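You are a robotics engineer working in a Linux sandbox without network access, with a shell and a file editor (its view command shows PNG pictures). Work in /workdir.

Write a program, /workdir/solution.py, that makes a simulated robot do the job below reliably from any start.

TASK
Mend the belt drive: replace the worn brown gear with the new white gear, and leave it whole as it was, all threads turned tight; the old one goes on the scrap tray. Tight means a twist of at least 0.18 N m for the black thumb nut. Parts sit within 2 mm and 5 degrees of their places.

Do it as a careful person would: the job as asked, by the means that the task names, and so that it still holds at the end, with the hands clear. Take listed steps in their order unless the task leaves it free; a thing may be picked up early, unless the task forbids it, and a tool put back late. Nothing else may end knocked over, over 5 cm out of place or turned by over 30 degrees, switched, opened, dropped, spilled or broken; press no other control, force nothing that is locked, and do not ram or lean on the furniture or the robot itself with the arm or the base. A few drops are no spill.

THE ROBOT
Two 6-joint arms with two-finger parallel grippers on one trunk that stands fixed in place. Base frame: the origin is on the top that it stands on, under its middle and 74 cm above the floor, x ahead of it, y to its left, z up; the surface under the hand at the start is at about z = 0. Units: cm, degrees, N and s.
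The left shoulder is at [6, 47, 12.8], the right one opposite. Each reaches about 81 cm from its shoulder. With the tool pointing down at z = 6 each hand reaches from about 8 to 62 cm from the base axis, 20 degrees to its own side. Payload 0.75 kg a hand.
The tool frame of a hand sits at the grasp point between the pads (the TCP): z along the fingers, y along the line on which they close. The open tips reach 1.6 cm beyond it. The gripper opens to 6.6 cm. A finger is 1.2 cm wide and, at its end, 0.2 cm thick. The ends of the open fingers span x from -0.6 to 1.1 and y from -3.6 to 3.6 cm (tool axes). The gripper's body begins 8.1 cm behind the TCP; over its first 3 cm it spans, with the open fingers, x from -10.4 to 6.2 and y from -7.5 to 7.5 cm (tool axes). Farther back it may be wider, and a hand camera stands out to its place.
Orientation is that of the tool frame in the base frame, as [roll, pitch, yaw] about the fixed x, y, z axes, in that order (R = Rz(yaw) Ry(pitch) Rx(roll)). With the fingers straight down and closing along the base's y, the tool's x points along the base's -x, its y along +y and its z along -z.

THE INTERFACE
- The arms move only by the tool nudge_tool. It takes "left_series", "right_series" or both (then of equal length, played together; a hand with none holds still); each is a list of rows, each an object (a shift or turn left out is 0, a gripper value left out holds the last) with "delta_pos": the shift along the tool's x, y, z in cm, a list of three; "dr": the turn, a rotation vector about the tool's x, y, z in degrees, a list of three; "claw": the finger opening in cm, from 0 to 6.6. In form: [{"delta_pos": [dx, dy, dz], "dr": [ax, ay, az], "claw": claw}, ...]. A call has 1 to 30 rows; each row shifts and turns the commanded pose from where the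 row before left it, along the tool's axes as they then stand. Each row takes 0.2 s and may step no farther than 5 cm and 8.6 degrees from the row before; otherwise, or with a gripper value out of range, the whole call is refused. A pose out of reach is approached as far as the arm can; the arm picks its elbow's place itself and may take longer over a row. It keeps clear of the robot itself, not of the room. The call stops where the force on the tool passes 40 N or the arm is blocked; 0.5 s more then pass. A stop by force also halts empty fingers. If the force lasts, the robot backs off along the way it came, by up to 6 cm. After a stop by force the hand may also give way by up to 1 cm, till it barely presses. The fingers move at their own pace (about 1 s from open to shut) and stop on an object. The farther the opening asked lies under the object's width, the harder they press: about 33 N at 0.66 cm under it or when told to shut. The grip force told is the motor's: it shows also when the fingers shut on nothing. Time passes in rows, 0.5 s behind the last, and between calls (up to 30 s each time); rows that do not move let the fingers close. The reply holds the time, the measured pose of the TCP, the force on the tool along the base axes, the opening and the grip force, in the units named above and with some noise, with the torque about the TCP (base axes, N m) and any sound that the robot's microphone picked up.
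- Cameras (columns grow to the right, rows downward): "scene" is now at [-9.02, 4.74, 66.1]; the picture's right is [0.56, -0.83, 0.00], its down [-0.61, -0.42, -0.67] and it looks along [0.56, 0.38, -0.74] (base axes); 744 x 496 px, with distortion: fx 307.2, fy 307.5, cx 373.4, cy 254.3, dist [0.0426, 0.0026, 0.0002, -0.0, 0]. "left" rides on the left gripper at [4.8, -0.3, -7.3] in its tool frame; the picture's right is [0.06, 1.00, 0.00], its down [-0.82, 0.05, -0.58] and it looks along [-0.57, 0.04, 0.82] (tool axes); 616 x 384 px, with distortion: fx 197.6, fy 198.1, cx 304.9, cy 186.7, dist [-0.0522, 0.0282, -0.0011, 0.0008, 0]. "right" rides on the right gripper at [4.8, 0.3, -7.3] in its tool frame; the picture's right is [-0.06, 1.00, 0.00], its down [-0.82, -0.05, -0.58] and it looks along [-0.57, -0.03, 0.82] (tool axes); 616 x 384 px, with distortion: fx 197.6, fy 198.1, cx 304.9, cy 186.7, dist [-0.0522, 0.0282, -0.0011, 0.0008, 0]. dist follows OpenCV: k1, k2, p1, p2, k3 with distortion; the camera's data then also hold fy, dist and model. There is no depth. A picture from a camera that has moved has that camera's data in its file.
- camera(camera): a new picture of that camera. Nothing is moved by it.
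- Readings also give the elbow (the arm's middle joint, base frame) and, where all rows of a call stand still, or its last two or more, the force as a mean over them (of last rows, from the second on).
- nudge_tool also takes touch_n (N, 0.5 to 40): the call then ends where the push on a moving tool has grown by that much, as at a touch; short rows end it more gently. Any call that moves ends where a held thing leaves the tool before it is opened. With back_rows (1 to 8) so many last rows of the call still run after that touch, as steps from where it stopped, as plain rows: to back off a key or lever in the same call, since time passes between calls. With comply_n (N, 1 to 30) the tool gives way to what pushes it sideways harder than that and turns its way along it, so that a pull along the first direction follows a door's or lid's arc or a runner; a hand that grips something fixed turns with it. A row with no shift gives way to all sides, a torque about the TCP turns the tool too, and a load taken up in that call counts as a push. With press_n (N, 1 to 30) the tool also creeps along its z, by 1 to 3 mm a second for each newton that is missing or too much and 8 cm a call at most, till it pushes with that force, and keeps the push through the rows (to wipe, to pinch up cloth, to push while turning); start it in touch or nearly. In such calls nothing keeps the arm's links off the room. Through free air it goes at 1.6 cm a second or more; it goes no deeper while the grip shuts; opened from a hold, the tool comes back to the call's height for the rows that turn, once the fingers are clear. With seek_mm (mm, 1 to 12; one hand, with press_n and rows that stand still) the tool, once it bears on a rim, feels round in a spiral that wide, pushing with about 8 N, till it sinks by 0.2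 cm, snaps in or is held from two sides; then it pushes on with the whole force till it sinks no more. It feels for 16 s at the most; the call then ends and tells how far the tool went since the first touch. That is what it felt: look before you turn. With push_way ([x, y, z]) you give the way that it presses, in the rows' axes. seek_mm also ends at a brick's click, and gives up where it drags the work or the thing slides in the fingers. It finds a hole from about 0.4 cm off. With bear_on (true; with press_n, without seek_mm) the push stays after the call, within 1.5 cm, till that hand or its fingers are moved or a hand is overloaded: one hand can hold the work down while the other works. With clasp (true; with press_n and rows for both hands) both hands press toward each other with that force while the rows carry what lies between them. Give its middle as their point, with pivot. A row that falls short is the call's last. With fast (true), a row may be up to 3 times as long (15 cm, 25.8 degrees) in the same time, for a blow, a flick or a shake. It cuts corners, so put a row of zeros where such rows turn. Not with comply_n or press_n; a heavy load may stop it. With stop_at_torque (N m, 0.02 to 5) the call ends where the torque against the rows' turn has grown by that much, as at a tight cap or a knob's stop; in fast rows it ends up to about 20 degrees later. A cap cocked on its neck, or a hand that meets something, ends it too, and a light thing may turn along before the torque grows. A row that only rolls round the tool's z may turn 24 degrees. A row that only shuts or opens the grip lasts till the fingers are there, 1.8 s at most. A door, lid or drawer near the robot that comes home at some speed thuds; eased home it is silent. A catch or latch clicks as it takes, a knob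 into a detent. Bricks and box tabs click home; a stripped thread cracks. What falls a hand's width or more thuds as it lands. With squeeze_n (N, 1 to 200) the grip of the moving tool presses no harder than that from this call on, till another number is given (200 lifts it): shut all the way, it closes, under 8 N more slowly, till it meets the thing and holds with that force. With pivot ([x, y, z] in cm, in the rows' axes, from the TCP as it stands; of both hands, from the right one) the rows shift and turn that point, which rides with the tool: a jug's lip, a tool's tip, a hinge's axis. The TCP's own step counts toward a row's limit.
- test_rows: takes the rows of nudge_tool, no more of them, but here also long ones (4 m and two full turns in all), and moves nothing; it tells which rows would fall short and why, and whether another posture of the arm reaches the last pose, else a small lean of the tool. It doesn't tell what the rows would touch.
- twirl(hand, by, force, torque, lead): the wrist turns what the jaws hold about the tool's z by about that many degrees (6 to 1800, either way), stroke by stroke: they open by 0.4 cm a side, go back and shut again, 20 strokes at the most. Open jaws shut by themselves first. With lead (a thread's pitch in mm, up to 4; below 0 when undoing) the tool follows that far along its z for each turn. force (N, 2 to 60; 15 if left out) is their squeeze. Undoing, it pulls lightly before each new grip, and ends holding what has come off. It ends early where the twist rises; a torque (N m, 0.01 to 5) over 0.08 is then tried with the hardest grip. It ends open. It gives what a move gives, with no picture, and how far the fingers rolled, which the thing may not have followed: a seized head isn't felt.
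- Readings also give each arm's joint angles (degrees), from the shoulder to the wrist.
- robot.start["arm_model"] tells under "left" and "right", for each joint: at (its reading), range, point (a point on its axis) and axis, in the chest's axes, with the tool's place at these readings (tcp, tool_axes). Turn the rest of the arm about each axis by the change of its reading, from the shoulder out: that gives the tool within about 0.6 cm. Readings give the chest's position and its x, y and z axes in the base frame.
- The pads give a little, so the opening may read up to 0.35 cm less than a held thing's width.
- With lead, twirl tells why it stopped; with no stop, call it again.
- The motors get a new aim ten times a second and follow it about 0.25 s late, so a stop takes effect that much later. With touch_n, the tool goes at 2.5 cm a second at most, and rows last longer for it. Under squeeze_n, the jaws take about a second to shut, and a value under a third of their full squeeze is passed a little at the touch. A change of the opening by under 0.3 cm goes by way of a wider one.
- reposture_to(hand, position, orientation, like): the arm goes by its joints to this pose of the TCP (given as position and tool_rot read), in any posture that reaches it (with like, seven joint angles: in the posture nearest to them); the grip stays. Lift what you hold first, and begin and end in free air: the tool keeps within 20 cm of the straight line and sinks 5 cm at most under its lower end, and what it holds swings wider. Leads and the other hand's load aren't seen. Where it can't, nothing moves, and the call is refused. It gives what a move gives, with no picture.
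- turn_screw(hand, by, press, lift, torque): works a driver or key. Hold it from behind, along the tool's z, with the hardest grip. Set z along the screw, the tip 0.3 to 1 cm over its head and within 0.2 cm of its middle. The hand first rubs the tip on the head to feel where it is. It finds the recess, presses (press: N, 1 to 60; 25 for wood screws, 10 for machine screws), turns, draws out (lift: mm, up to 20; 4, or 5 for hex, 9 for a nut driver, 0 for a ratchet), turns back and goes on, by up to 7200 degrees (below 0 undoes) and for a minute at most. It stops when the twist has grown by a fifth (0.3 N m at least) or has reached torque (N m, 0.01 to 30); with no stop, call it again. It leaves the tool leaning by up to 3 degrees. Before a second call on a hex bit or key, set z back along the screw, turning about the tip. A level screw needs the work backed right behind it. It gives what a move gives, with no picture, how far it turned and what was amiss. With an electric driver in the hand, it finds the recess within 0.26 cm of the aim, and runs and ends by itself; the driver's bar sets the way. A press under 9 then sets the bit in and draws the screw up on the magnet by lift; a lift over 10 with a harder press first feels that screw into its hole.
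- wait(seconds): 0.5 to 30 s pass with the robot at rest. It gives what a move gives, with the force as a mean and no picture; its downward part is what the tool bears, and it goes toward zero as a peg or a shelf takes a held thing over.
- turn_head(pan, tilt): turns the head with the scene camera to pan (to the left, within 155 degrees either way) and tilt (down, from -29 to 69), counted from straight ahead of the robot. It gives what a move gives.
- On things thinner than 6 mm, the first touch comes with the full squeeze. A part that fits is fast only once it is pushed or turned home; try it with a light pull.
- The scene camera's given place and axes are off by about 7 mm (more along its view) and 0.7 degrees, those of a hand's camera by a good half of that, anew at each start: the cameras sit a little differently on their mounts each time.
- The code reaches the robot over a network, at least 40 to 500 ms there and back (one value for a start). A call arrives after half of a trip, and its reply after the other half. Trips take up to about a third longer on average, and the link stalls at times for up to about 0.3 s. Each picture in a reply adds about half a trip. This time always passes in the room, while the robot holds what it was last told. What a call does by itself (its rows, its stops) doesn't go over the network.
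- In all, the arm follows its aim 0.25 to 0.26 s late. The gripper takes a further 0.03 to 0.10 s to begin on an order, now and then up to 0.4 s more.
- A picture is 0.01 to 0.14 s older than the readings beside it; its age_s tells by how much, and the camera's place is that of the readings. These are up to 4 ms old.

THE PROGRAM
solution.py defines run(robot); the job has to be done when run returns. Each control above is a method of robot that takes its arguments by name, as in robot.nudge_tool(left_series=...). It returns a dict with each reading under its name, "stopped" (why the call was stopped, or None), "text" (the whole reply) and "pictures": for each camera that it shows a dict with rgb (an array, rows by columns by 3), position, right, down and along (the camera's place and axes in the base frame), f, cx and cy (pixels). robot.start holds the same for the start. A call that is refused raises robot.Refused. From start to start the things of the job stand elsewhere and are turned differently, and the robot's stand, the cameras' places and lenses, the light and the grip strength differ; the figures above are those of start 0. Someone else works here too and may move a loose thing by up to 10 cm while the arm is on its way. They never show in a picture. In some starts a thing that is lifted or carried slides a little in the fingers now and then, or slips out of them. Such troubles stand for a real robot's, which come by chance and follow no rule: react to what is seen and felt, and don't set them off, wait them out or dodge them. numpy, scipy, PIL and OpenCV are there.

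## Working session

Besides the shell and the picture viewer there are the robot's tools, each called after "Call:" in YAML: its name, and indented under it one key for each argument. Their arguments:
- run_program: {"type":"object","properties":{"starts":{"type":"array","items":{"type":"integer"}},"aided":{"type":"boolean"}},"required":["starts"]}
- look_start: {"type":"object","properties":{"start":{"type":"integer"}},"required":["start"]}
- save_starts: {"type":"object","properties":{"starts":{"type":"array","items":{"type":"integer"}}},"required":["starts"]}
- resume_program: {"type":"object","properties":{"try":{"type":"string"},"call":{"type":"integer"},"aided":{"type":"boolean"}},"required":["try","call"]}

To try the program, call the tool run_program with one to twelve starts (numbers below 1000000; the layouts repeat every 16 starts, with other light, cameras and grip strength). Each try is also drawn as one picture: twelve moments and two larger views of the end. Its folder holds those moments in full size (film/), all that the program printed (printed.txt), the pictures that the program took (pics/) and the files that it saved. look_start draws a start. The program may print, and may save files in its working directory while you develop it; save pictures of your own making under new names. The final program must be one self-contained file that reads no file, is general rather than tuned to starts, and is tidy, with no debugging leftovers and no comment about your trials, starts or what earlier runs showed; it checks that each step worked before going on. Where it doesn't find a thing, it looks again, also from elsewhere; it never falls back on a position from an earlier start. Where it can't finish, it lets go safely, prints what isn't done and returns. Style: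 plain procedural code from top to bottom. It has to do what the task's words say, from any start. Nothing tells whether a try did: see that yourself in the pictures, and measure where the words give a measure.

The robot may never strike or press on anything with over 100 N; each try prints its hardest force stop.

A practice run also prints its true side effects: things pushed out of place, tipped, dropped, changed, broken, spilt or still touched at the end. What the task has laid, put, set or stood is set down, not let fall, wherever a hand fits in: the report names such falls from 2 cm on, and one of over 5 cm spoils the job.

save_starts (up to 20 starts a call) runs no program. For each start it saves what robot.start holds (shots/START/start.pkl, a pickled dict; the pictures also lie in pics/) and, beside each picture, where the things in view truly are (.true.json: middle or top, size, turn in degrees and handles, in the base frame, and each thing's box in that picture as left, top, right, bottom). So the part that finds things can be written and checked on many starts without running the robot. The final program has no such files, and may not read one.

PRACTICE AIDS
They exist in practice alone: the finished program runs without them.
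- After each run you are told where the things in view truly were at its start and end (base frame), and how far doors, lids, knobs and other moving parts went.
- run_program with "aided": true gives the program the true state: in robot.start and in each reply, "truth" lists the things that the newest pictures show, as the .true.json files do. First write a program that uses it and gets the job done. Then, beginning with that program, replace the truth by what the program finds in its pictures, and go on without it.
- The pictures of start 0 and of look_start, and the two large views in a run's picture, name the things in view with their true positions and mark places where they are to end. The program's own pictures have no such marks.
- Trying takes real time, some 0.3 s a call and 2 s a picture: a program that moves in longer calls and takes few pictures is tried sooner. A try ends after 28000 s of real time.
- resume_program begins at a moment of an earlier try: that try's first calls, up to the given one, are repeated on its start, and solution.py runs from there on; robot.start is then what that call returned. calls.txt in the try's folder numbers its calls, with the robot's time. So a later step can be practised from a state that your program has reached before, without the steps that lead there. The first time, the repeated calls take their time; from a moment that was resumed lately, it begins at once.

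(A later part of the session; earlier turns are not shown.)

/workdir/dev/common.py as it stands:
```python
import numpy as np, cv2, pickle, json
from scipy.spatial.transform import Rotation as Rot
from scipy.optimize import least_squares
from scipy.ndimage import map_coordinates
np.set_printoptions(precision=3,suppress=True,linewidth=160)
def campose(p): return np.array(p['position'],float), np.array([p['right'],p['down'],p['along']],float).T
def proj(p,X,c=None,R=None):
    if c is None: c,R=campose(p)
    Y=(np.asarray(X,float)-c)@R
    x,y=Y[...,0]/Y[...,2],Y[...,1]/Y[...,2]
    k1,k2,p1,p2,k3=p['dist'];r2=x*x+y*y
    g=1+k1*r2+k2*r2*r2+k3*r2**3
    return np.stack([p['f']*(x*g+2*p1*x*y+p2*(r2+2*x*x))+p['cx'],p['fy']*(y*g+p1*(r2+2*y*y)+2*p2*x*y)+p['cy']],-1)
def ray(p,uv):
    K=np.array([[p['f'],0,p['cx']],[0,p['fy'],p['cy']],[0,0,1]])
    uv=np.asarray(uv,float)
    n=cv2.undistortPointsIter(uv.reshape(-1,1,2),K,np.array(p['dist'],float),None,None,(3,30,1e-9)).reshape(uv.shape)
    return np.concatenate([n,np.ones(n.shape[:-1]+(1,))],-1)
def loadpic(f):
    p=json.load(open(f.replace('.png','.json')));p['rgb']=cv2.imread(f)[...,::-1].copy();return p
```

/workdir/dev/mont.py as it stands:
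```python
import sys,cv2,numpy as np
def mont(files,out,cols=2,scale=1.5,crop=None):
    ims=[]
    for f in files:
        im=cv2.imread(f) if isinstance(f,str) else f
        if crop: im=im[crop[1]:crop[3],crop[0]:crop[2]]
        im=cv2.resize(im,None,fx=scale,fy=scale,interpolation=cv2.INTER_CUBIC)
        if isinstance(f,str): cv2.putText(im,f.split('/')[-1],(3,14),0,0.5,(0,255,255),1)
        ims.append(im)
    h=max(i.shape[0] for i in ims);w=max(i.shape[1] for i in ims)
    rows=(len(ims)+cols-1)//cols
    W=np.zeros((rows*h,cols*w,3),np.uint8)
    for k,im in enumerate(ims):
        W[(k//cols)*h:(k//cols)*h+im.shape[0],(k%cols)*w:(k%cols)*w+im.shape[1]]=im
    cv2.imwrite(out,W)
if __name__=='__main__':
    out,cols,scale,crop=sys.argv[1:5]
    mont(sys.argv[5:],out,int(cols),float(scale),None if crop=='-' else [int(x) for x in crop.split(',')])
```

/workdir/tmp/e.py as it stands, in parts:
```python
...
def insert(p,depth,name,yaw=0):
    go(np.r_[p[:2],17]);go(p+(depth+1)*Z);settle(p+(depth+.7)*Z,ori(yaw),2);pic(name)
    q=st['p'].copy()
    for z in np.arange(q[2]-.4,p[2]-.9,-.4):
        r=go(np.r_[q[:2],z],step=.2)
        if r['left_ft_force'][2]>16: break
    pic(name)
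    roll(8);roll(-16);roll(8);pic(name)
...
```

```bash
cd /workdir; sed -n '5,8p' runs/005_start0/say.txt | cut -c1-400; grep -v -e dither -e '17. \]' runs/006_start0/say.txt | sed -n '9,200p' | cut -c1-260 | sed -e 's/\[-\?0\.[0-9]*, -\?0\.[0-9]*, -\?0\.[0-9]*\] w/w/' | grep -e truth -e 'go \[29' -e roll | awk '{ if ($2=="go" && NR%2) next; print}' ; P=runs/006_start0/pics; f=($P/*left.png); n=${#f[@]}; echo $n; python3 dev/mont.py tmp/a.png 4 2.6 220,40,400,220 ${f[@]:n-34:9} ${f[@]:n-24:1} ${f[@]:n-3:2}
```

```text
7 go [20.  35.9  4.5] 376.8 [20.12, 34.71, 4.37] [-179.8, 17.7, 90.1] F [6.9, -2.2, -0.4] [-0.01, -0.03, -0.05] w 6.59 0.0 ["left hand out of reach, approached as far as the arm can: row 3 (row 3: the arm would meet the robot's body; short by 0.2 cm and 3.0 degrees)"]
9 go [20.  33.9  6.5] 378.5 [19.98, 32.5, 5.48] [-179.5, -17.2, 90.0] F [-3.8, 5.9, -1.4] [-0.25, -0.07, 0.01] w 6.59 0.0 []
10 go [20.  33.9 17. ] 381.7 [19.99, 29.32, 15.24] [161.8, -0.7, 179.9] F [0.0, 1.7, -6.5] [-0.27, -0.16, -0.11] w 6.59 0.0 []
11 go [19.1 19.9 17. ] 383.2 [19.27, 16.17, 11.46] [161.9, -0.3, 179.9] F [-3.1, 10.0, -1.4] [0.07, -0.06, -0.04] w 6.59 0.1 []
   truth white gear [37.3, 30.9, 5.6] -112.0 2
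26 go [29.5 27.8 13.1] 398.4 [29.57, 27.81, 13.46] [-179.8, 0.4, -180.0] F [1.5, -1.0, 5.2] w 3.0 32.5 []
   truth white gear [29.4, 27.8, 11.3] -112.0 0
31 go [29.48 27.76 12.3 ] 408.0 [29.54, 27.7, 12.59] [-179.9, 0.0, -180.0] F [0.8, -0.3, 5.3] w 3.0 33.1 []
33 go [29.48 27.76 11.5 ] 410.4 [29.6, 27.68, 11.91] [-179.9, 0.0, -179.9] F [0.2, -0.5, 7.1] w 3.0 33.2 []
35 go [29.48 27.76 10.7 ] 412.8 [29.61, 27.7, 11.08] [-179.9, 0.0, -179.9] F [0.5, -1.1, 4.6] w 3.0 33.0 []
37 go [29.48 27.76  9.9 ] 415.1 [29.63, 27.7, 10.31] [-179.9, 0.0, -179.9] F [1.0, -1.2, 5.3] w 3.0 32.6 []
39 go [29.48 27.76  9.1 ] 417.5 [29.63, 27.67, 9.58] [-179.9, -0.1, -179.9] F [1.6, 0.2, 6.1] w 3.0 33.0 []
41 go [29.48 27.76  8.3 ] 419.8 [29.64, 27.67, 8.95] [-179.8, 0.1, 179.7] F [1.5, -1.2, 10.3] w 3.0 33.1 []
43 go [29.48 27.76  7.5 ] 422.2 [29.64, 27.7, 8.33] [-179.6, 0.4, 179.1] F [0.0, 1.4, 17.9] w 3.0 33.4 []
   truth white gear [29.5, 27.7, 6.9] -112.0 0
45 roll 423.1 [29.62, 27.67, 8.33] [-179.6, 0.4, 173.4] F [-3.1, 1.4, 15.7] w 3.0 33.3 []
46 roll 423.8 [29.71, 27.68, 8.27] [-179.8, 0.6, -174.7] F [0.7, 2.6, 13.1] w 3.03 32.4 []
47 roll 424.6 [29.69, 27.65, 8.27] [-179.8, 0.6, -179.5] F [-1.1, 1.0, 13.2] w 3.02 32.6 []
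   truth white gear [29.5, 27.7, 6.9] -117.0 0
50 go [29.48 27.76 11.5 ] 427.5 [29.18, 28.0, 10.95] [179.3, -1.0, 179.7] F [0.2, -1.0, -6.6] w 4.53 0.0 []
   truth white gear [29.5, 27.7, 6.9] -117.0 0
52 go [29.48 27.76 17.  ] 428.6 [29.32, 27.92, 16.27] [179.4, -0.9, 179.8] F [0.4, -0.4, -7.2] w 4.53 0.2 []
   truth blue gear [18.9, 20.3, 5.4] -90.0 1
68 go [29.5 23.5 12.9] 450.9 [29.49, 23.45, 13.17] [-179.7, -0.2, -179.9] F [1.0, -0.4, 4.5] w 2.07 32.7 []
   truth blue gear [29.4, 23.6, 11.0] -90.0 1
73 go [29.46 23.54 12.07] 460.6 [29.57, 23.45, 12.47] [-179.8, 0.1, 179.9] F [1.7, -1.7, 4.0] w 2.07 33.8 []
75 go [29.46 23.54 11.27] 462.9 [29.53, 23.46, 11.88] [-179.7, 0.2, 179.9] F [0.0, -1.7, 4.2] w 2.07 33.3 []
77 go [29.46 23.54 10.47] 465.3 [29.55, 23.42, 11.1] [-179.7, 0.2, 179.9] F [1.9, -1.1, 4.5] w 2.07 32.5 []
79 go [29.46 23.54  9.67] 467.6 [29.57, 23.43, 10.29] [-179.7, 0.2, 179.9] F [0.6, -1.6, 5.9] w 2.07 33.0 []
81 go [29.46 23.54  8.87] 470.0 [29.56, 23.42, 9.49] [-179.8, 0.1, 179.9] F [0.2, -1.7, 5.9] w 2.07 33.0 []
   truth blue gear [29.5, 23.5, 7.5] -90.0 1
84 roll 472.0 [29.51, 23.41, 8.96] [-179.9, 0.1, 173.6] F [-0.6, -1.4, 2.7] w 2.07 32.7 []
85 roll 472.8 [29.58, 23.42, 8.94] [-179.7, 0.1, -174.0] F [1.3, -2.0, 3.3] w 2.07 33.1 []
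86 roll 473.6 [29.56, 23.4, 8.94] [-179.9, 0.2, -179.6] F [3.0, -2.5, 4.0] w 2.07 32.8 []
   truth blue gear [29.5, 23.5, 7.5] -89.0 0
   truth white gear [29.4, 27.8, 6.9] -119.0 0
   truth blue gear [29.5, 23.5, 7.5] -89.0 0
91 go [29.46 23.54 17.  ] 477.1 [29.26, 23.73, 16.44] [179.4, -0.6, -180.0] F [1.7, -0.5, -5.7] w 3.49 0.1 []
   truth gear cover [30.0, 56.1, 5.7] -89.0 1
106 go [29.5  25.65 17.  ] 500.7 [29.0, 25.92, 16.77] [179.1, -0.2, -180.0] F [-6.8, 4.9, -4.7] w 1.87 33.1 []
   truth gear cover [29.4, 27.2, 12.3] -90.0 1
113 go [29.51 25.72 13.15] 512.5 [29.63, 25.62, 13.54] [179.9, 0.0, 179.1] F [1.2, -0.3, 4.0] w 1.87 32.8 []
115 go [29.51 25.72 12.35] 514.9 [29.63, 25.6, 12.75] [179.9, 0.0, 179.1] F [0.9, -1.5, 5.5] w 1.87 32.7 []
117 go [29.51 25.72 11.55] 517.2 [29.65, 25.61, 11.92] [179.9, 0.0, 179.1] F [0.9, -0.7, 5.2] w 1.87 32.6 []
   truth gear cover [29.6, 26.9, 10.1] -90.0 0
120 roll 519.4 [29.72, 25.52, 11.73] [-179.5, 0.5, 173.5] F [3.1, -3.1, 11.5] w 1.88 33.1 []
121 roll 520.2 [29.69, 25.53, 11.7] [-179.5, 0.5, -174.9] F [2.5, -2.0, 8.2] w 1.88 32.8 []
122 roll 520.9 [29.69, 25.53, 11.67] [-179.5, 0.4, -178.6] F [-1.5, -1.1, 6.3] w 1.87 33.1 []
   truth gear cover [29.5, 26.9, 10.1] -91.0 0
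   truth gear cover [29.5, 26.9, 10.1] -91.0 0
   truth black thumb nut [19.5, 34.3, 5.3] 17.0 1
   truth black thumb nut [20.1, 27.9, 0.8] 44.0 0
143 go [29.5 35.8 13.4] 547.0 [29.47, 35.79, 13.64] [179.9, 0.1, 180.0] F [0.9, -1.2, 4.0] w 2.38 33.2 []
   truth black thumb nut [29.4, 35.7, 11.9] 16.0 1
   truth black thumb nut [20.1, 27.9, 0.8] 44.0 0
149 go [29.48 35.73 12.29] 557.8 [29.63, 35.67, 12.6] [-179.5, 0.6, 179.8] F [0.4, -1.4, 5.6] w 2.38 32.6 []
151 go [29.48 35.73 11.49] 560.2 [29.73, 35.66, 12.42] [-179.2, 1.2, 179.9] F [-2.5, 1.1, 21.9] w 2.38 32.7 []
   truth black thumb nut [29.7, 35.6, 11.2] 15.0 1
   truth black thumb nut [20.1, 27.9, 0.8] 44.0 0
153 roll 561.0 [29.81, 35.62, 12.44] [-179.3, 1.6, 172.6] F [-0.9, -0.9, 21.7] w 2.38 32.6 []
154 roll 561.8 [29.92, 35.64, 12.42] [-178.9, 1.6, -172.8] F [1.7, 0.6, 17.6] w 2.38 33.5 []
155 roll 562.6 [29.91, 35.61, 12.41] [-179.0, 1.7, -179.4] F [-2.0, 0.3, 17.4] w 2.38 32.8 []
   truth black thumb nut [29.9, 35.6, 11.2] 15.0 2
   truth black thumb nut [20.1, 27.9, 0.8] 44.0 0
34
```

View /workdir/tmp/a.png

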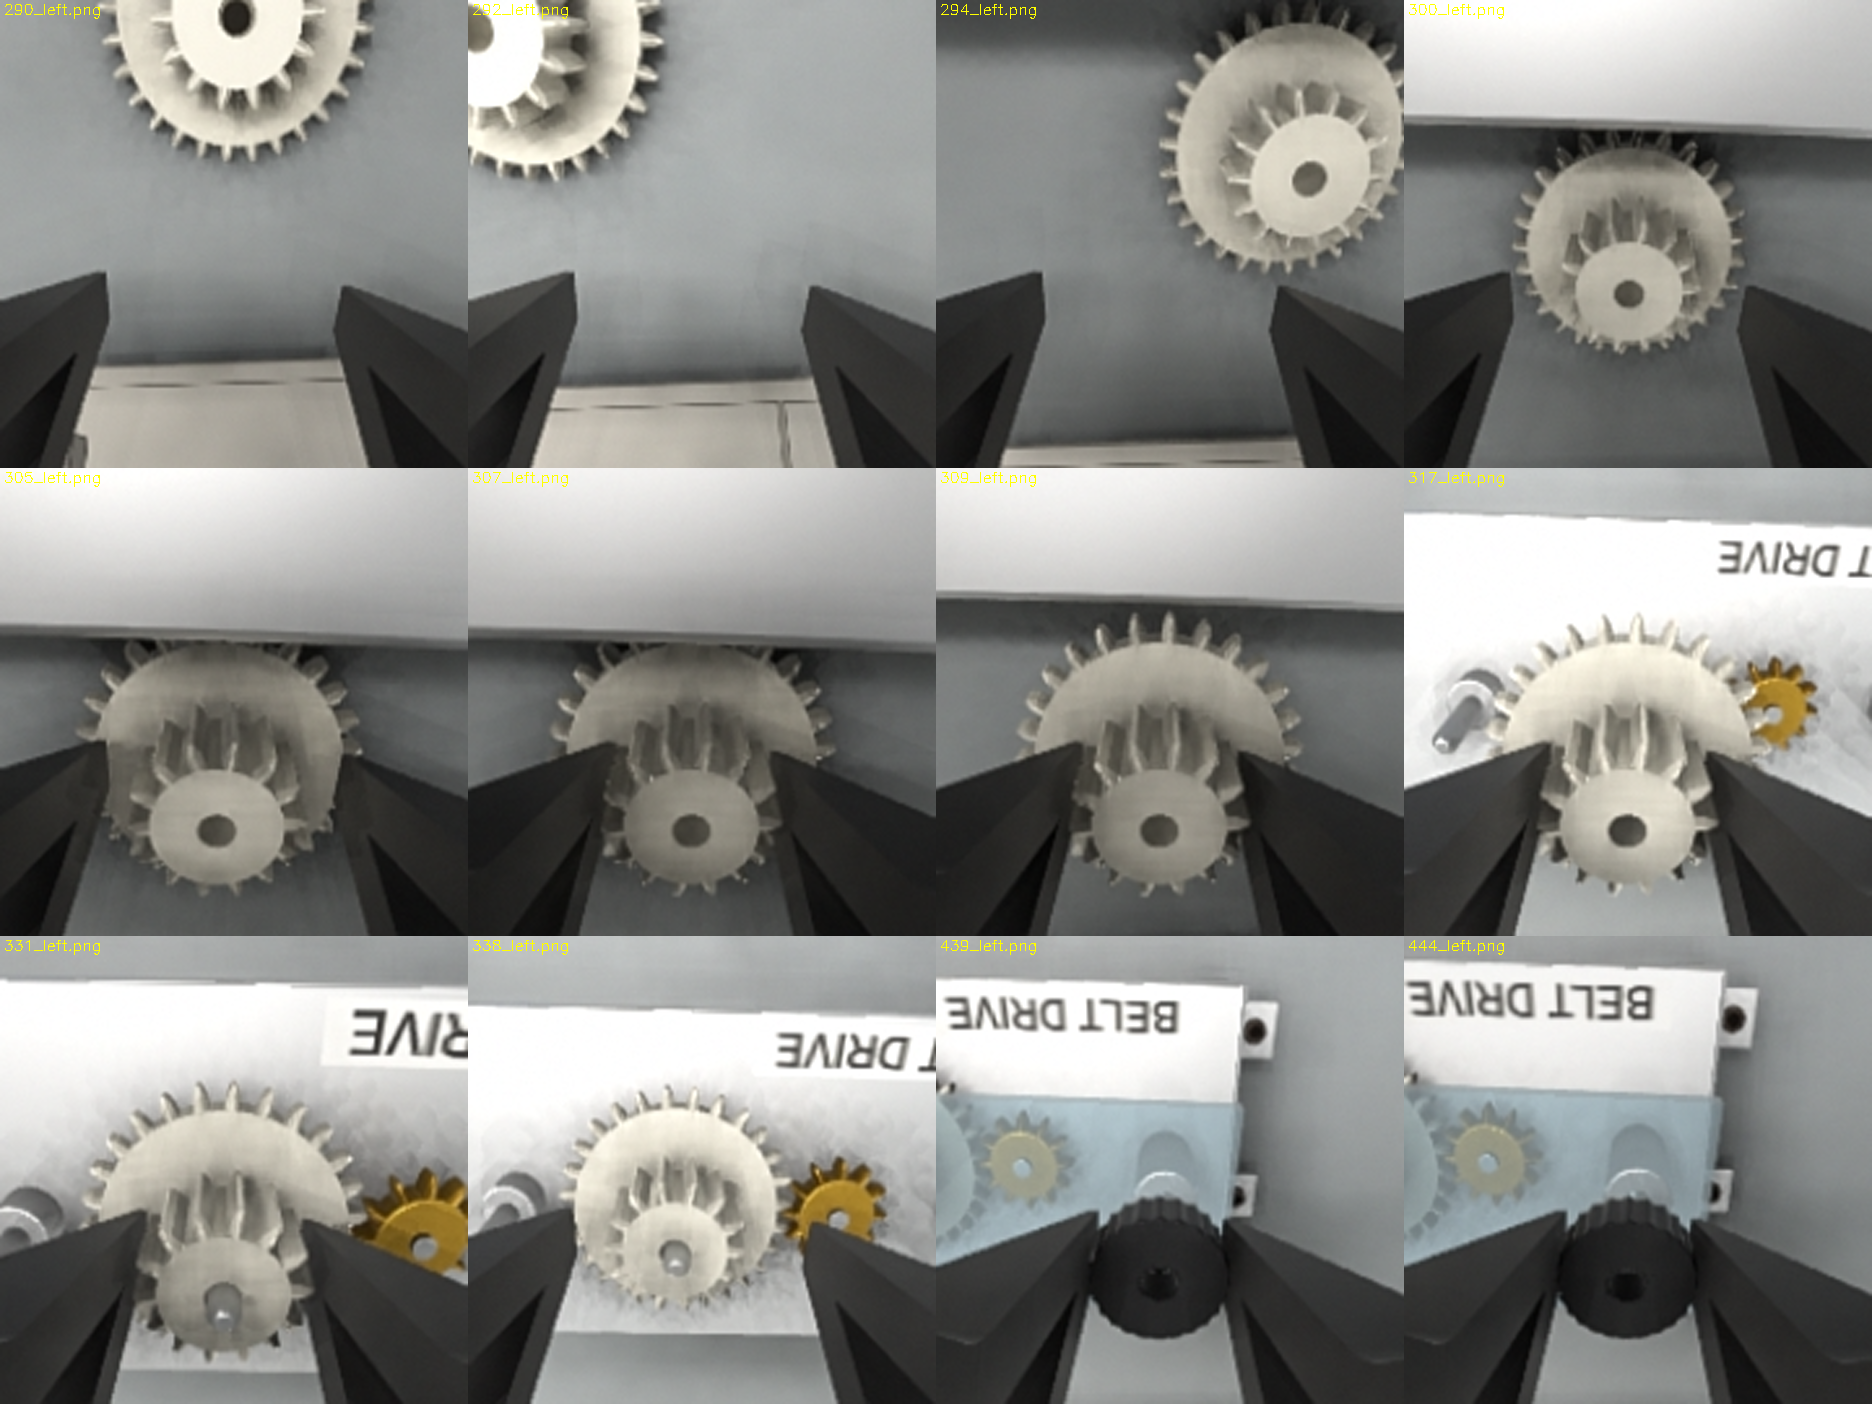

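```bash
cd /workdir
cat > dev/kin.py <<'EOF'
from common import *
JJ=[0,1,3,4,5,6]
def mat(p,R):
    T=np.eye(4);T[:3,:3]=R;T[:3,3]=p;return T
def tool(r): return mat(r['left_position'],Rot.from_euler('xyz',r['left_tool_rot'],degrees=True).as_matrix())
def fk(m,q):
    T=np.eye(4);T[2,3]=12.8;ax=[];pt=[]
    for j,a in zip(JJ,q):
        u=np.array(m['axis'][j]);u=u/np.linalg.norm(u);p=np.array(m['point'][j])
        ax.append(T[:3,:3]@u);pt.append(T[:3,:3]@p+T[:3,3])
        R=Rot.from_rotvec(u*np.radians(a-m['at'][j])).as_matrix()
        T=T@mat(p-R@p,R)
    T=T@mat(m['tcp'],Rot.from_matrix(np.array(m['tool_axes']).T).as_matrix())
    ax=np.array(ax);J=np.r_[np.cross(ax,T[:3,3]-pt).T,ax.T]
    return T,J
def twist(A,B): return np.r_[B[:3,3]-A[:3,3],Rot.from_matrix(B[:3,:3]@A[:3,:3].T).as_rotvec()]
def q_of(r): return np.array(r['left_joint angles'])[JJ]
EOF
cat > tmp/t2.py <<'EOF'
import sys; sys.path.insert(0,'dev')
from kin import *
for run in ['003_start0','004_start0','004_start1','004_start3','004_start6']:
    log=pickle.load(open(f'runs/{run}/log.pkl','rb'))
    m=log[0][2]['arm_model']['left'];T0=tool(log[0][2]);C=np.eye(4);D=[]
    for n,k,r in log[1:]:
        if n=='twirl':break
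        if n!='nudge_tool':continue
        for row in k['left_series']: C=C@mat(row.get('delta_pos',[0,0,0]),Rot.from_rotvec(row.get('dr',[0,0,0]),degrees=True).as_matrix())
        F,J=fk(m,q_of(r))
        tau=-J.T@np.r_[np.array(r['left_ft_force'])/100,r['left_ft_torque']]
        D.append((C,tool(r),J,tau,twist(F,tool(r)),q_of(r)))
    tau=np.array([d[3] for d in D])
    def spring(x):
        S=T0@mat(x[:3],Rot.from_rotvec(x[3:6]).as_matrix())
        return np.degrees([np.linalg.solve(d[2],twist(d[1],S@d[0])) for d in D])
    r=least_squares(lambda x:((spring(x)-tau*x[6:12])*[1,1,1,.5,.5,.2]).ravel(),np.r_[np.zeros(6),np.ones(6)*.2],loss='soft_l1',f_scale=.05)
    print(run,len(D),'off',r.x[:3],np.degrees(r.x[3:6]),'deg/Nm',r.x[6:])
    print('   res',(spring(r.x)-tau*r.x[6:]).std(0),'mean',(spring(r.x)-tau*r.x[6:]).mean(0))
    print('   lo',np.percentile(spring(r.x),6,axis=0),'hi',np.percentile(spring(r.x),94,axis=0))
    print('   fk',np.array([d[4] for d in D]).std(0))
    if run=='004_start1':
        for s,t,d in list(zip(spring(r.x),tau,D))[6:]: print(s.round(2),t.round(2),d[5])
EOF
python3 tmp/t2.py
```

```text
003_start0 79 off [ 0.055 -0.04  -0.011] [-0.451 -0.069 -0.145] deg/Nm [0.609 0.152 0.155 0.107 0.006 0.355]
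   res [0.163 0.304 0.202 0.108 0.199 0.164] mean [ 0.004 -0.024  0.039  0.003  0.016  0.07 ]
   lo [-0.281 -0.56  -0.458 -0.133 -0.288 -0.171] hi [0.297 0.368 0.546 0.117 0.366 0.285]
   fk [0.022 0.016 0.02  0.001 0.001 0.001]
004_start0 202 off [ 0.006 -0.039  0.119] [-0.647 -0.264  0.043] deg/Nm [ 0.104  0.119  0.147 -0.05  -0.006  2.733]
   res [0.138 0.367 0.555 0.247 0.648 0.341] mean [ 0.013 -0.081 -0.13  -0.045  0.139 -0.091]
   lo [-0.177 -0.84  -1.086 -0.368 -0.592 -0.609] hi [0.227 0.545 0.462 0.353 1.276 0.513]
   fk [0.021 0.02  0.027 0.001 0.001 0.001]
004_start1 26 off [-0.213  0.016  0.125] [-0.299  0.24   0.408] deg/Nm [ 0.301  0.371  0.078 -0.071  0.056  0.215]
   res [0.213 0.52  0.186 0.129 0.195 0.204] mean [ 0.056 -0.08   0.016  0.004 -0.009 -0.277]
   lo [-0.175 -1.074 -0.45  -0.213 -0.338 -0.562] hi [0.417 0.456 0.49  0.167 0.318 0.003]
   fk [0.017 0.027 0.032 0.001 0.001 0.001]
[ 0.23  0.61  0.41 -0.07 -0.36 -0.17] [ 0.39  1.58  1.52  0.22 -0.03  0.03] [30.6  6.9 93.8 -0.1 79.2 30.5]
[ 0.26  0.55  0.44 -0.12 -0.41 -0.13] [ 0.04  1.68  1.45 -0.   -0.13  0.04] [30.6  6.9 93.8 -0.1 79.1 30.5]
[-0.    0.3   0.13  0.08 -0.31 -0.43] [ 0.02 -0.12 -2.09  0.16 -1.47 -0.01] [30.9  7.2 94.  -0.2 79.1 30.8]
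[-0.02  0.2  -0.09  0.03 -0.08 -0.44] [ 0.02  0.09 -0.49 -0.01 -0.5  -0.01] [30.8  7.2 94.4  0.1 78.6 30.8]
[ 0.09 -1.23  0.64 -0.12 -0.07 -0.48] [-0.1   0.03  3.87  0.08  2.37 -0.01] [ 18.4   2.3 103.3   0.1  75.1  18.5]
[ 0.07 -1.16  0.54 -0.11 -0.03 -0.41] [-0.22 -0.17  3.74 -0.02  2.4   0.01] [ 18.4   2.2 103.4   0.2  75.1  18.4]
[-0.05 -0.42 -0.05 -0.25  0.07 -0.5 ] [ 0.23 -0.29  1.94  0.03  1.61  0.  ] [ 18.5   1.5 104.1   0.3  74.9  18.5]
[-0.16 -0.48 -0.18 -0.18  0.13 -0.63] [ 0.17 -0.62  0.89 -0.03  1.14 -0.03] [ 18.6   0.9 104.3   0.   75.1  18.6]
[-0.2   0.37 -0.62  0.1   0.35 -0.33] [ 0.05 -0.97 -4.16 -0.15 -2.43 -0.01] [40.9 16.1 82.8 -0.4 80.5 40.5]
[-0.17  0.28 -0.43  0.1   0.25 -0.3 ] [-0.15 -1.3  -4.35 -0.16 -2.38 -0.  ] [40.9 16.2 82.7 -0.4 80.6 40.6]
[-0.07  0.07 -0.05  0.11 -0.06 -0.2 ] [-0.18  0.07 -0.72  0.   -0.85 -0.02] [40.9 16.4 82.2 -0.5 81.  40.5]
[-0.18  0.23 -0.07  0.11 -0.2  -0.4 ] [-0.04 -0.68 -2.61 -0.09 -1.76  0.02] [40.8 17.  82.   0.  81.  40.9]
[-0.17 -0.98  0.04  0.25  0.37 -0.73] [ 0.07  0.18  4.24  0.13  2.69 -0.01] [30.8  8.  92.5 -0.1 80.1 31.1]
[-0.14 -0.8  -0.04  0.11  0.25 -0.47] [-0.5  -0.62  0.36 -0.13  0.77 -0.  ] [ 30.8   7.8  92.7   0.   80.1 -59.2]
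[-0.06 -0.77 -0.03  0.17  0.28 -0.31] [ 0.29 -0.78  1.44  0.3   1.43  0.02] [ 30.7   7.8  92.7  -0.1  80.1 -59.3]
[ 0.04 -0.72 -0.09  0.07  0.12 -0.18] [ 0.01 -0.89  0.61 -0.09  1.04 -0.02] [ 30.7   6.7  92.8   0.   80.7 -59.3]
[ 0.06 -0.61 -0.1   0.01 -0.07 -0.06] [ 0.25 -0.84 -0.57  0.22  0.14  0.02] [30.8  6.6 92.7  0.1 80.8 30.6]
[-0.11 -0.59  0.05  0.06 -0.15 -0.13] [-0.06 -1.22 -2.    0.08 -0.63 -0.01] [ 31.    6.6  92.6   0.1  80.8 120.7]
[-0.08 -0.57  0.13  0.17 -0.07 -0.32] [-0.04 -0.72 -0.28  0.11  0.14  0.  ] [ 31.    6.6  92.5   0.   80.7 121. ]
[-0.12 -0.42 -0.08  0.03 -0.06 -0.44] [ 0.03 -0.75 -0.71  0.06 -0.18  0.01] [ 30.9   6.5  92.9   0.2  80.5 120.9]
004_start3 26 off [-0.068 -0.011  0.165] [-0.516  0.165  0.122] deg/Nm [-0.044  0.243 -0.023 -0.059  0.073  0.693]
   res [0.089 0.398 0.303 0.1   0.191 0.154] mean [ 0.012 -0.043  0.057 -0.009 -0.035 -0.086]
   lo [-0.087 -0.656 -0.309 -0.14  -0.413 -0.343] hi [0.178 0.307 0.595 0.143 0.238 0.105]
   fk [0.024 0.022 0.029 0.001 0.001 0.001]
004_start6 26 off [-0.008 -0.02  -0.014] [-0.792 -0.219  0.008] deg/Nm [0.465 0.108 0.22  0.453 0.096 0.117]
   res [0.112 0.405 0.324 0.1   0.194 0.224] mean [ 0.016 -0.004  0.024 -0.001  0.032  0.061]
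   lo [-0.181 -0.677 -0.548 -0.229 -0.252 -0.171] hi [0.268 0.589 0.726 0.148 0.264 0.572]
   fk [0.016 0.021 0.025 0.001 0.001 0.001]
```

```bash
cd /workdir && cat > tmp/t2.py <<'EOF'
import sys; sys.path.insert(0,'dev')
from kin import *
for run in ['003_start0']:
    log=pickle.load(open(f'runs/{run}/log.pkl','rb'))
    m=log[0][2]['arm_model']['left'];T0=tool(log[0][2]);C=np.eye(4);D=[]
    S=mat(T0[:3,3],np.diag([-1.,1,-1]));S=T0@mat([0.05,-.04,0],Rot.from_rotvec([-.45,-.07,-.145],degrees=True).as_matrix())
    for n,k,r in log[1:]:
        if n=='twirl':break
        if n!='nudge_tool':continue
        for row in k['left_series']: C=C@mat(row.get('delta_pos',[0,0,0]),Rot.from_rotvec(row.get('dr',[0,0,0]),degrees=True).as_matrix())
        F,J=fk(m,q_of(r))
        w=np.r_[np.array(r['left_ft_force'])/100,r['left_ft_torque']]
        s=np.degrees(np.linalg.solve(J,twist(tool(r),S@C)))
        q=q_of(r)+np.degrees(np.linalg.solve(J,twist(F,tool(r))))
        D.append((s,w,q,-J.T@w))
    q0=D[8][2]
    for s,w,q,t in D[8:70]: print((q+s-q0)[[0,1,2,4]].round(2),(q-q0)[[0,1,2,4]].round(2),s.round(2),(w*[100,100,100,1,1,1]).round(2))
EOF
python3 tmp/t2.py
```

```text
[ 0.13  0.01  1.11 -0.58] [0. 0. 0. 0.] [ 0.13  0.01  1.11 -0.14 -0.58  0.11] [ 0.1  -1.    4.7   0.22  0.21  0.02]
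[-0.01  0.28  0.87 -0.61] [-0.01  0.14  0.01 -0.15] [-0.01  0.13  0.86 -0.14 -0.45  0.08] [ 0.3  -1.1   4.7   0.23  0.3  -0.03]
[-0.16  0.54  0.63 -0.63] [-0.19  0.42  0.07 -0.27] [ 0.03  0.12  0.55 -0.14 -0.36  0.12] [-1.9   0.6   2.7   0.26  0.32 -0.08]
[-0.3   0.8   0.39 -0.65] [-0.45  0.73  0.03 -0.31] [ 0.15  0.08  0.35 -0.13 -0.34  0.23] [-3.6   2.1   1.1   0.08  0.35 -0.01]
[-0.43  1.06  0.14 -0.67] [-0.42  0.91  0.12 -0.45] [-0.02  0.15  0.02 -0.08 -0.22  0.05] [-5.9   2.3  -1.1   0.06  0.34  0.04]
[-0.57  1.32 -0.1  -0.69] [-0.43  0.99  0.1  -0.52] [-0.15  0.33 -0.21 -0.08 -0.17 -0.08] [-6.5   1.8  -1.3   0.09  0.33  0.03]
[-0.43  1.06  0.14 -0.67] [-0.44  1.    0.07 -0.5 ] [ 0.    0.06  0.07 -0.08 -0.17  0.07] [-2.5  -0.2   0.3   0.08  0.35 -0.01]
[-0.3   0.81  0.38 -0.65] [-0.44  1.02  0.06 -0.5 ] [ 0.15 -0.22  0.33 -0.08 -0.15  0.21] [ 1.8  -1.2   1.8   0.07  0.3  -0.02]
[-0.16  0.55  0.63 -0.63] [-0.36  1.05  0.07 -0.54] [ 0.2  -0.5   0.56 -0.08 -0.09  0.17] [ 8.7  -3.7   1.7   0.03  0.25  0.01]
[-0.02  0.29  0.87 -0.61] [-0.3   0.84  0.26 -0.53] [ 0.28 -0.56  0.6  -0.08 -0.09  0.24] [ 8.6  -3.9   1.5   0.01  0.25 -0.01]
[ 0.13  0.03  1.11 -0.59] [-0.04  0.56  0.65 -0.59] [ 0.17 -0.54  0.46  0.01 -0.01  0.2 ] [ 9.1  -3.    2.1   0.    0.29  0.03]
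[ 0.27 -0.24  1.34 -0.57] [ 0.17  0.25  0.9  -0.43] [ 0.1  -0.48  0.45 -0.03 -0.14  0.15] [ 9.2  -3.1   2.7   0.05  0.31  0.  ]
[ 0.42 -0.5   1.58 -0.54] [ 0.22 -0.1   1.14 -0.54] [ 0.2  -0.39  0.44 -0.03 -0.    0.15] [ 8.9  -2.9   1.2  -0.09  0.02 -0.01]
[ 0.56 -0.76  1.82 -0.52] [ 0.28 -0.24  1.32 -0.5 ] [ 0.28 -0.52  0.5  -0.08 -0.02  0.25] [ 9.1  -4.5   1.9   0.    0.16  0.  ]
[ 0.71 -1.02  2.05 -0.49] [ 0.55 -0.53  1.64 -0.62] [ 0.17 -0.49  0.41 -0.03  0.13  0.12] [ 8.9  -3.8   2.    0.    0.13  0.01]
[ 0.86 -1.28  2.29 -0.46] [ 0.8  -0.79  1.78 -0.49] [ 0.06 -0.48  0.5  -0.03  0.03  0.01] [ 8.9  -4.1   2.2  -0.03  0.1  -0.01]
[ 0.72 -1.02  2.05 -0.49] [ 0.81 -0.81  1.81 -0.51] [-0.1  -0.21  0.24 -0.04  0.02 -0.15] [ 4.9  -2.1  -0.1  -0.02  0.12  0.01]
[ 0.57 -0.76  1.82 -0.51] [ 0.79 -0.82  1.82 -0.51] [-0.23  0.06 -0.   -0.04 -0.   -0.18] [ 2.6  -2.    0.5  -0.01  0.12  0.02]
[ 0.42 -0.5   1.58 -0.54] [ 0.7  -0.79  1.8  -0.51] [-0.29  0.29 -0.22 -0.04 -0.03 -0.24] [-5.3   1.3  -0.8   0.06  0.22  0.  ]
[ 0.27 -0.24  1.34 -0.57] [ 0.64 -0.55  1.77 -0.59] [-0.37  0.32 -0.42  0.01  0.02 -0.24] [-6.6   3.   -2.    0.05  0.21  0.06]
[ 0.13  0.02  1.11 -0.59] [ 0.43 -0.37  1.56 -0.56] [-0.31  0.4  -0.46  0.01 -0.03 -0.17] [-7.2   3.3  -3.6   0.02  0.13  0.02]
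[-0.17 -0.1   1.22 -0.58] [ 0.26 -0.38  1.53 -0.52] [-0.43  0.27 -0.31  0.01 -0.05 -0.29] [-4.9   2.3  -3.1  -0.01  0.08  0.06]
[-0.47 -0.23  1.33 -0.57] [-0.21 -0.33  1.49 -0.53] [-0.26  0.11 -0.16  0.01 -0.03 -0.13] [-3.2   1.2   0.3   0.06  0.31  0.06]
[-0.77 -0.35  1.44 -0.55] [-0.6  -0.36  1.53 -0.59] [-0.17  0.01 -0.09 -0.08  0.04 -0.01] [-2.8   0.4   0.1   0.13  0.24  0.04]
[-1.07 -0.47  1.55 -0.54] [-0.83 -0.43  1.56 -0.64] [-0.24 -0.04 -0.01 -0.04  0.1  -0.19] [ 1.8  -2.1   0.5   0.07  0.22  0.01]
[-1.38 -0.59  1.65 -0.53] [-1.19 -0.4   1.55 -0.67] [-0.19 -0.19  0.11 -0.04  0.13 -0.04] [ 3.3  -3.    1.    0.05  0.19  0.  ]
[-1.07 -0.47  1.55 -0.54] [-1.19 -0.4   1.55 -0.67] [ 0.12 -0.07  0.   -0.04  0.12  0.27] [ 2.1  -0.4  -1.2  -0.14 -0.12 -0.03]
[-0.77 -0.35  1.44 -0.56] [-1.08 -0.42  1.56 -0.66] [ 0.31  0.07 -0.12 -0.04  0.11  0.26] [-0.8   0.6  -1.5  -0.06 -0.05 -0.01]
[-0.47 -0.23  1.33 -0.57] [-0.82 -0.37  1.48 -0.62] [ 0.35  0.14 -0.15 -0.04  0.06  0.3 ] [-2.5   1.6   0.2   0.07  0.25  0.03]
[-0.17 -0.1   1.22 -0.58] [-0.38 -0.41  1.51 -0.62] [ 0.22  0.31 -0.3  -0.04  0.04  0.27] [-4.7   3.3  -1.    0.07  0.24  0.02]
[ 0.13  0.02  1.11 -0.59] [-0.05 -0.35  1.46 -0.62] [ 0.18  0.38 -0.36 -0.03  0.03  0.22] [-5.    3.2  -1.2   0.05  0.17 -0.04]
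[ 0.43  0.15  0.99 -0.6 ] [ 0.19 -0.19  1.42 -0.6 ] [ 0.24  0.34 -0.43  0.01  0.    0.27] [-5.5   3.5  -1.    0.05  0.24  0.01]
[ 0.72  0.28  0.88 -0.61] [ 0.49 -0.03  1.25 -0.59] [ 0.23  0.31 -0.37  0.01 -0.02  0.17] [-5.7   2.8  -2.8  -0.05  0.08  0.03]
[ 1.01  0.41  0.76 -0.62] [ 0.82  0.04  1.22 -0.64] [ 0.19  0.37 -0.46  0.01  0.01  0.13] [-6.3   3.1  -0.6   0.06  0.28 -0.01]
[ 1.31  0.54  0.64 -0.63] [ 1.05  0.21  1.24 -0.72] [ 0.25  0.33 -0.59 -0.03  0.09  0.2 ] [-6.4   4.5  -1.9   0.11  0.31  0.01]
[ 1.6   0.67  0.52 -0.64] [ 1.18  0.35  1.04 -0.67] [ 0.42  0.32 -0.52 -0.03  0.03  0.37] [-7.1   5.4  -2.5   0.05  0.3   0.01]
[ 1.31  0.54  0.64 -0.63] [ 1.17  0.36  1.   -0.63] [ 0.13  0.19 -0.36 -0.04 -0.    0.08] [-3.8   2.5  -1.2   0.    0.19  0.03]
[ 1.01  0.41  0.76 -0.62] [ 1.19  0.32  1.01 -0.7 ] [-0.17  0.09 -0.25  0.01  0.08 -0.04] [-3.    0.3  -2.5   0.02  0.15  0.01]
[ 0.72  0.28  0.88 -0.61] [ 0.88  0.33  0.96 -0.66] [-0.16 -0.05 -0.09  0.01  0.05 -0.03] [ 1.4  -1.3  -1.6   0.02  0.03  0.03]
[ 0.43  0.15  0.99 -0.6 ] [ 0.58  0.31  1.   -0.68] [-0.15 -0.16 -0.01  0.01  0.08 -0.02] [ 3.2  -1.1  -0.8  -0.02  0.02  0.04]
[ 0.13  0.02  1.11 -0.59] [ 0.41  0.3   1.01 -0.68] [-0.28 -0.28  0.1   0.01  0.09 -0.15] [ 6.7  -4.    0.5  -0.06  0.02  0.04]
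[ 0.13 -0.07  0.89 -0.28] [ 0.3   0.28  1.03 -0.68] [-0.17 -0.35 -0.14  0.01  0.4  -0.04] [ 2.5  -1.9  -3.   -0.16 -0.28  0.03]
[ 0.13 -0.17  0.68  0.03] [ 0.27  0.28  0.97 -0.27] [-0.14 -0.44 -0.3   0.07  0.3  -0.02] [ 0.9  -2.5  -5.8  -0.16 -0.33  0.04]
[ 0.14 -0.26  0.46  0.34] [ 0.22  0.31  0.91 -0.05] [-0.09 -0.57 -0.45 -0.03  0.39  0.06] [ 0.4  -0.3  -6.1  -0.21 -0.29  0.  ]
[ 0.14 -0.35  0.24  0.65] [0.2  0.09 0.54 0.44] [-0.06 -0.43 -0.3   0.02  0.21  0.07] [-0.8   0.2  -6.4  -0.16 -0.26  0.01]
[ 0.14 -0.43  0.02  0.96] [0.25 0.07 0.36 0.64] [-0.11 -0.5  -0.34  0.02  0.31  0.03] [ 0.4  -0.6  -6.1  -0.22 -0.28  0.02]
[ 0.14 -0.34  0.24  0.65] [0.25 0.1  0.29 0.68] [-0.11 -0.44 -0.06  0.02 -0.03  0.03] [ 1.9  -1.   -3.9   0.    0.07  0.02]
[ 0.14 -0.25  0.45  0.34] [0.26 0.01 0.34 0.51] [-0.12 -0.26  0.12  0.02 -0.17  0.02] [ 6.   -3.2   1.3   0.1   0.33 -0.01]
[ 0.13 -0.16  0.67  0.03] [ 0.17 -0.    0.32  0.39] [-0.04 -0.16  0.35 -0.03 -0.36  0.11] [ 4.2  -2.7   1.3   0.1   0.34  0.04]
[ 0.13 -0.07  0.89 -0.28] [ 0.18  0.07  0.49 -0.08] [-0.05 -0.14  0.4  -0.04 -0.2   0.1 ] [ 6.5  -2.8   3.7   0.14  0.32  0.02]
[ 0.13  0.02  1.11 -0.59] [ 0.25  0.07  0.6  -0.36] [-0.12 -0.05  0.51  0.06 -0.23  0.  ] [ 4.7  -1.8   4.8   0.13  0.29  0.  ]
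[ 0.13  0.12  1.32 -0.9 ] [ 0.16  0.02  1.04 -0.89] [-0.04  0.1   0.28  0.01 -0.01  0.1 ] [ 3.3  -2.3   3.9   0.12  0.32  0.03]
[ 0.12  0.21  1.53 -1.21] [ 0.21  0.05  1.08 -1.04] [-0.08  0.17  0.45  0.05 -0.17  0.04] [ 2.5  -1.7   4.6   0.13  0.35 -0.01]
[ 0.12  0.31  1.75 -1.52] [ 0.22  0.03  1.18 -1.25] [-0.1   0.28  0.57  0.   -0.26  0.04] [ 0.9  -0.2   5.5   0.09  0.32 -0.02]
[ 0.12  0.41  1.96 -1.83] [ 0.22  0.02  1.69 -1.76] [-0.1   0.4   0.26  0.   -0.07  0.04] [-0.3  -0.6   5.7   0.13  0.28  0.03]
[ 0.12  0.51  2.17 -2.14] [ 0.2   0.19  1.7  -1.93] [-0.09  0.32  0.47  0.   -0.21  0.05] [-0.1  -0.9   6.4   0.1   0.33  0.  ]
[ 0.12  0.41  1.96 -1.83] [ 0.21  0.19  1.74 -1.97] [-0.09  0.23  0.22  0.    0.14  0.04] [-0.8   0.5   4.    0.08  0.22  0.05]
[ 0.12  0.32  1.74 -1.52] [ 0.2   0.17  1.78 -1.99] [-0.08  0.15 -0.03  0.    0.47  0.05] [-1.3   0.1  -0.9  -0.19 -0.32 -0.01]
[ 0.12  0.22  1.53 -1.21] [ 0.15  0.23  1.7  -1.66] [-0.03 -0.02 -0.16 -0.04  0.45  0.12] [-1.5   1.   -2.   -0.19 -0.29  0.01]
[ 0.13  0.12  1.32 -0.9 ] [ 0.13  0.15  1.71 -1.24] [-0.01 -0.03 -0.39  0.01  0.34  0.12] [-2.5   1.2  -4.8  -0.15 -0.29  0.02]
[ 0.13  0.02  1.11 -0.59] [ 0.22  0.17  1.47 -0.88] [-0.09 -0.15 -0.37  0.06  0.3   0.03] [-2.3   1.1  -5.9  -0.17 -0.3   0.  ]
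[-0.14 -0.18  0.63 -0.26] [ 0.12  0.22  1.15 -0.6 ] [-0.25 -0.4  -0.52  0.35  0.34 -0.13] [-1.2  -0.9  -7.3  -0.09 -0.35 -0.03]
```

```bash
cd /workdir && cat > tmp/t2.py <<'EOF'
import sys; sys.path.insert(0,'dev')
from kin import *
for run in ['003_start0','004_start0','004_start1','004_start3','004_start6']:
    log=pickle.load(open(f'runs/{run}/log.pkl','rb'))
    m=log[0][2]['arm_model']['left'];T0=tool(log[0][2]);C=np.eye(4);D=[]
    for n,k,r in log[1:]:
        if n=='twirl':break
        if n!='nudge_tool':continue
        for row in k['left_series']: C=C@mat(row.get('delta_pos',[0,0,0]),Rot.from_rotvec(row.get('dr',[0,0,0]),degrees=True).as_matrix())
        if r['left_finger_force']>5 or abs(r['left_ft_force'][2])>10: continue
        F,J=fk(m,q_of(r))
        f=np.array(r['left_ft_force'])/100
        Jw=J[:3]+np.cross(J[3:].T,-20*F[:3,2]).T
        tau=np.r_[-(Jw.T@f)[:3],-(J[3:].T@r['left_ft_torque'])[3:]]
        D.append((C,tool(r),J,tau,twist(F,tool(r)),q_of(r)))
    tau=np.array([d[3] for d in D])
    def spring(x):
        S=T0@mat(x[:3],Rot.from_rotvec(x[3:6]).as_matrix())
        return np.degrees([np.linalg.solve(d[2],twist(d[1],S@d[0])) for d in D])
    r=least_squares(lambda x:((spring(x)-tau*x[6:12])*[1,1,1,.5,.5,.2]).ravel(),np.r_[np.zeros(6),np.ones(6)*.2],loss='soft_l1',f_scale=.05)
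    print(run,len(D),'off',r.x[:3],np.degrees(r.x[3:6]),'deg/Nm',r.x[6:],log[0][2]['left_tool_rot'])
    print('   res',(spring(r.x)-tau*r.x[6:]).std(0),'mean',(spring(r.x)-tau*r.x[6:]).mean(0))
    print('   lo',np.percentile(spring(r.x),6,axis=0),'hi',np.percentile(spring(r.x),94,axis=0))
    print('   tau lo',np.percentile(tau,6,axis=0),'hi',np.percentile(tau,94,axis=0))
EOF
python3 tmp/t2.py
```

```text
003_start0 77 off [ 0.038 -0.043 -0.011] [-0.43  -0.161 -0.124] deg/Nm [0.625 0.265 0.259 0.704 0.606 0.608] [179.9, -0.7, -180.0]
   res [0.158 0.147 0.169 0.097 0.139 0.164] mean [ 0.007 -0.008  0.013 -0.008  0.002  0.055]
   lo [-0.286 -0.548 -0.472 -0.155 -0.387 -0.189] hi [0.296 0.386 0.539 0.071 0.273 0.271]
   tau lo [-0.314 -1.673 -1.827 -0.09  -0.355 -0.041] hi [0.307 1.271 1.726 0.096 0.346 0.036]
004_start0 94 off [ 0.035 -0.037  0.139] [-0.59  -0.34   0.012] deg/Nm [ 0.149  0.277  0.347  0.493  0.857 -1.186] [179.9, -0.7, -180.0]
   res [0.134 0.299 0.667 0.227 0.624 0.33 ] mean [ 0.009  0.004 -0.148 -0.046 -0.019 -0.13 ]
   lo [-0.156 -0.707 -1.543 -0.351 -0.698 -0.682] hi [0.216 0.563 0.521 0.331 0.974 0.383]
   tau lo [-0.273 -1.808 -1.794 -0.101 -0.332 -0.049] hi [0.306 1.314 1.551 0.113 0.346 0.05 ]
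004_start1 25 off [-0.232 -0.038  0.191] [-0.349  0.347  0.301] deg/Nm [0.352 0.347 0.251 0.602 0.53  0.963] [179.9, -0.7, 179.9]
   res [0.207 0.18  0.165 0.132 0.172 0.199] mean [ 0.051 -0.02   0.005  0.002  0.008 -0.169]
   lo [-0.196 -0.935 -0.497 -0.232 -0.358 -0.422] hi [0.444 0.643 0.49  0.177 0.317 0.119]
   tau lo [-0.211 -2.436 -1.636 -0.097 -0.336 -0.025] hi [0.306 1.579 1.552 0.142 0.269 0.026]
004_start3 25 off [-0.049 -0.039  0.186] [-0.542  0.215 -0.027] deg/Nm [-0.037  0.226  0.08   0.028  0.21   2.695] [179.7, -0.6, 179.9]
   res [0.094 0.117 0.289 0.105 0.213 0.151] mean [ 0.015 -0.003 -0.007  0.002  0.012  0.054]
   lo [-0.107 -0.593 -0.392 -0.133 -0.379 -0.205] hi [0.198 0.41  0.539 0.165 0.302 0.264]
   tau lo [-0.43  -2.567 -1.379 -0.118 -0.381 -0.028] hi [0.282 1.653 1.262 0.115 0.332 0.05 ]
004_start6 25 off [-0.024 -0.027 -0.014] [-0.758 -0.255  0.044] deg/Nm [0.47  0.205 0.415 0.319 0.429 0.376] [179.8, -0.8, -180.0]
   res [0.117 0.277 0.22  0.103 0.166 0.231] mean [ 0.013  0.02   0.016 -0.021  0.03   0.02 ]
   lo [-0.188 -0.694 -0.558 -0.235 -0.305 -0.212] hi [0.271 0.601 0.747 0.143 0.214 0.548]
   tau lo [-0.293 -1.658 -1.543 -0.109 -0.367 -0.042] hi [0.31  1.21  1.695 0.115 0.343 0.045]
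```

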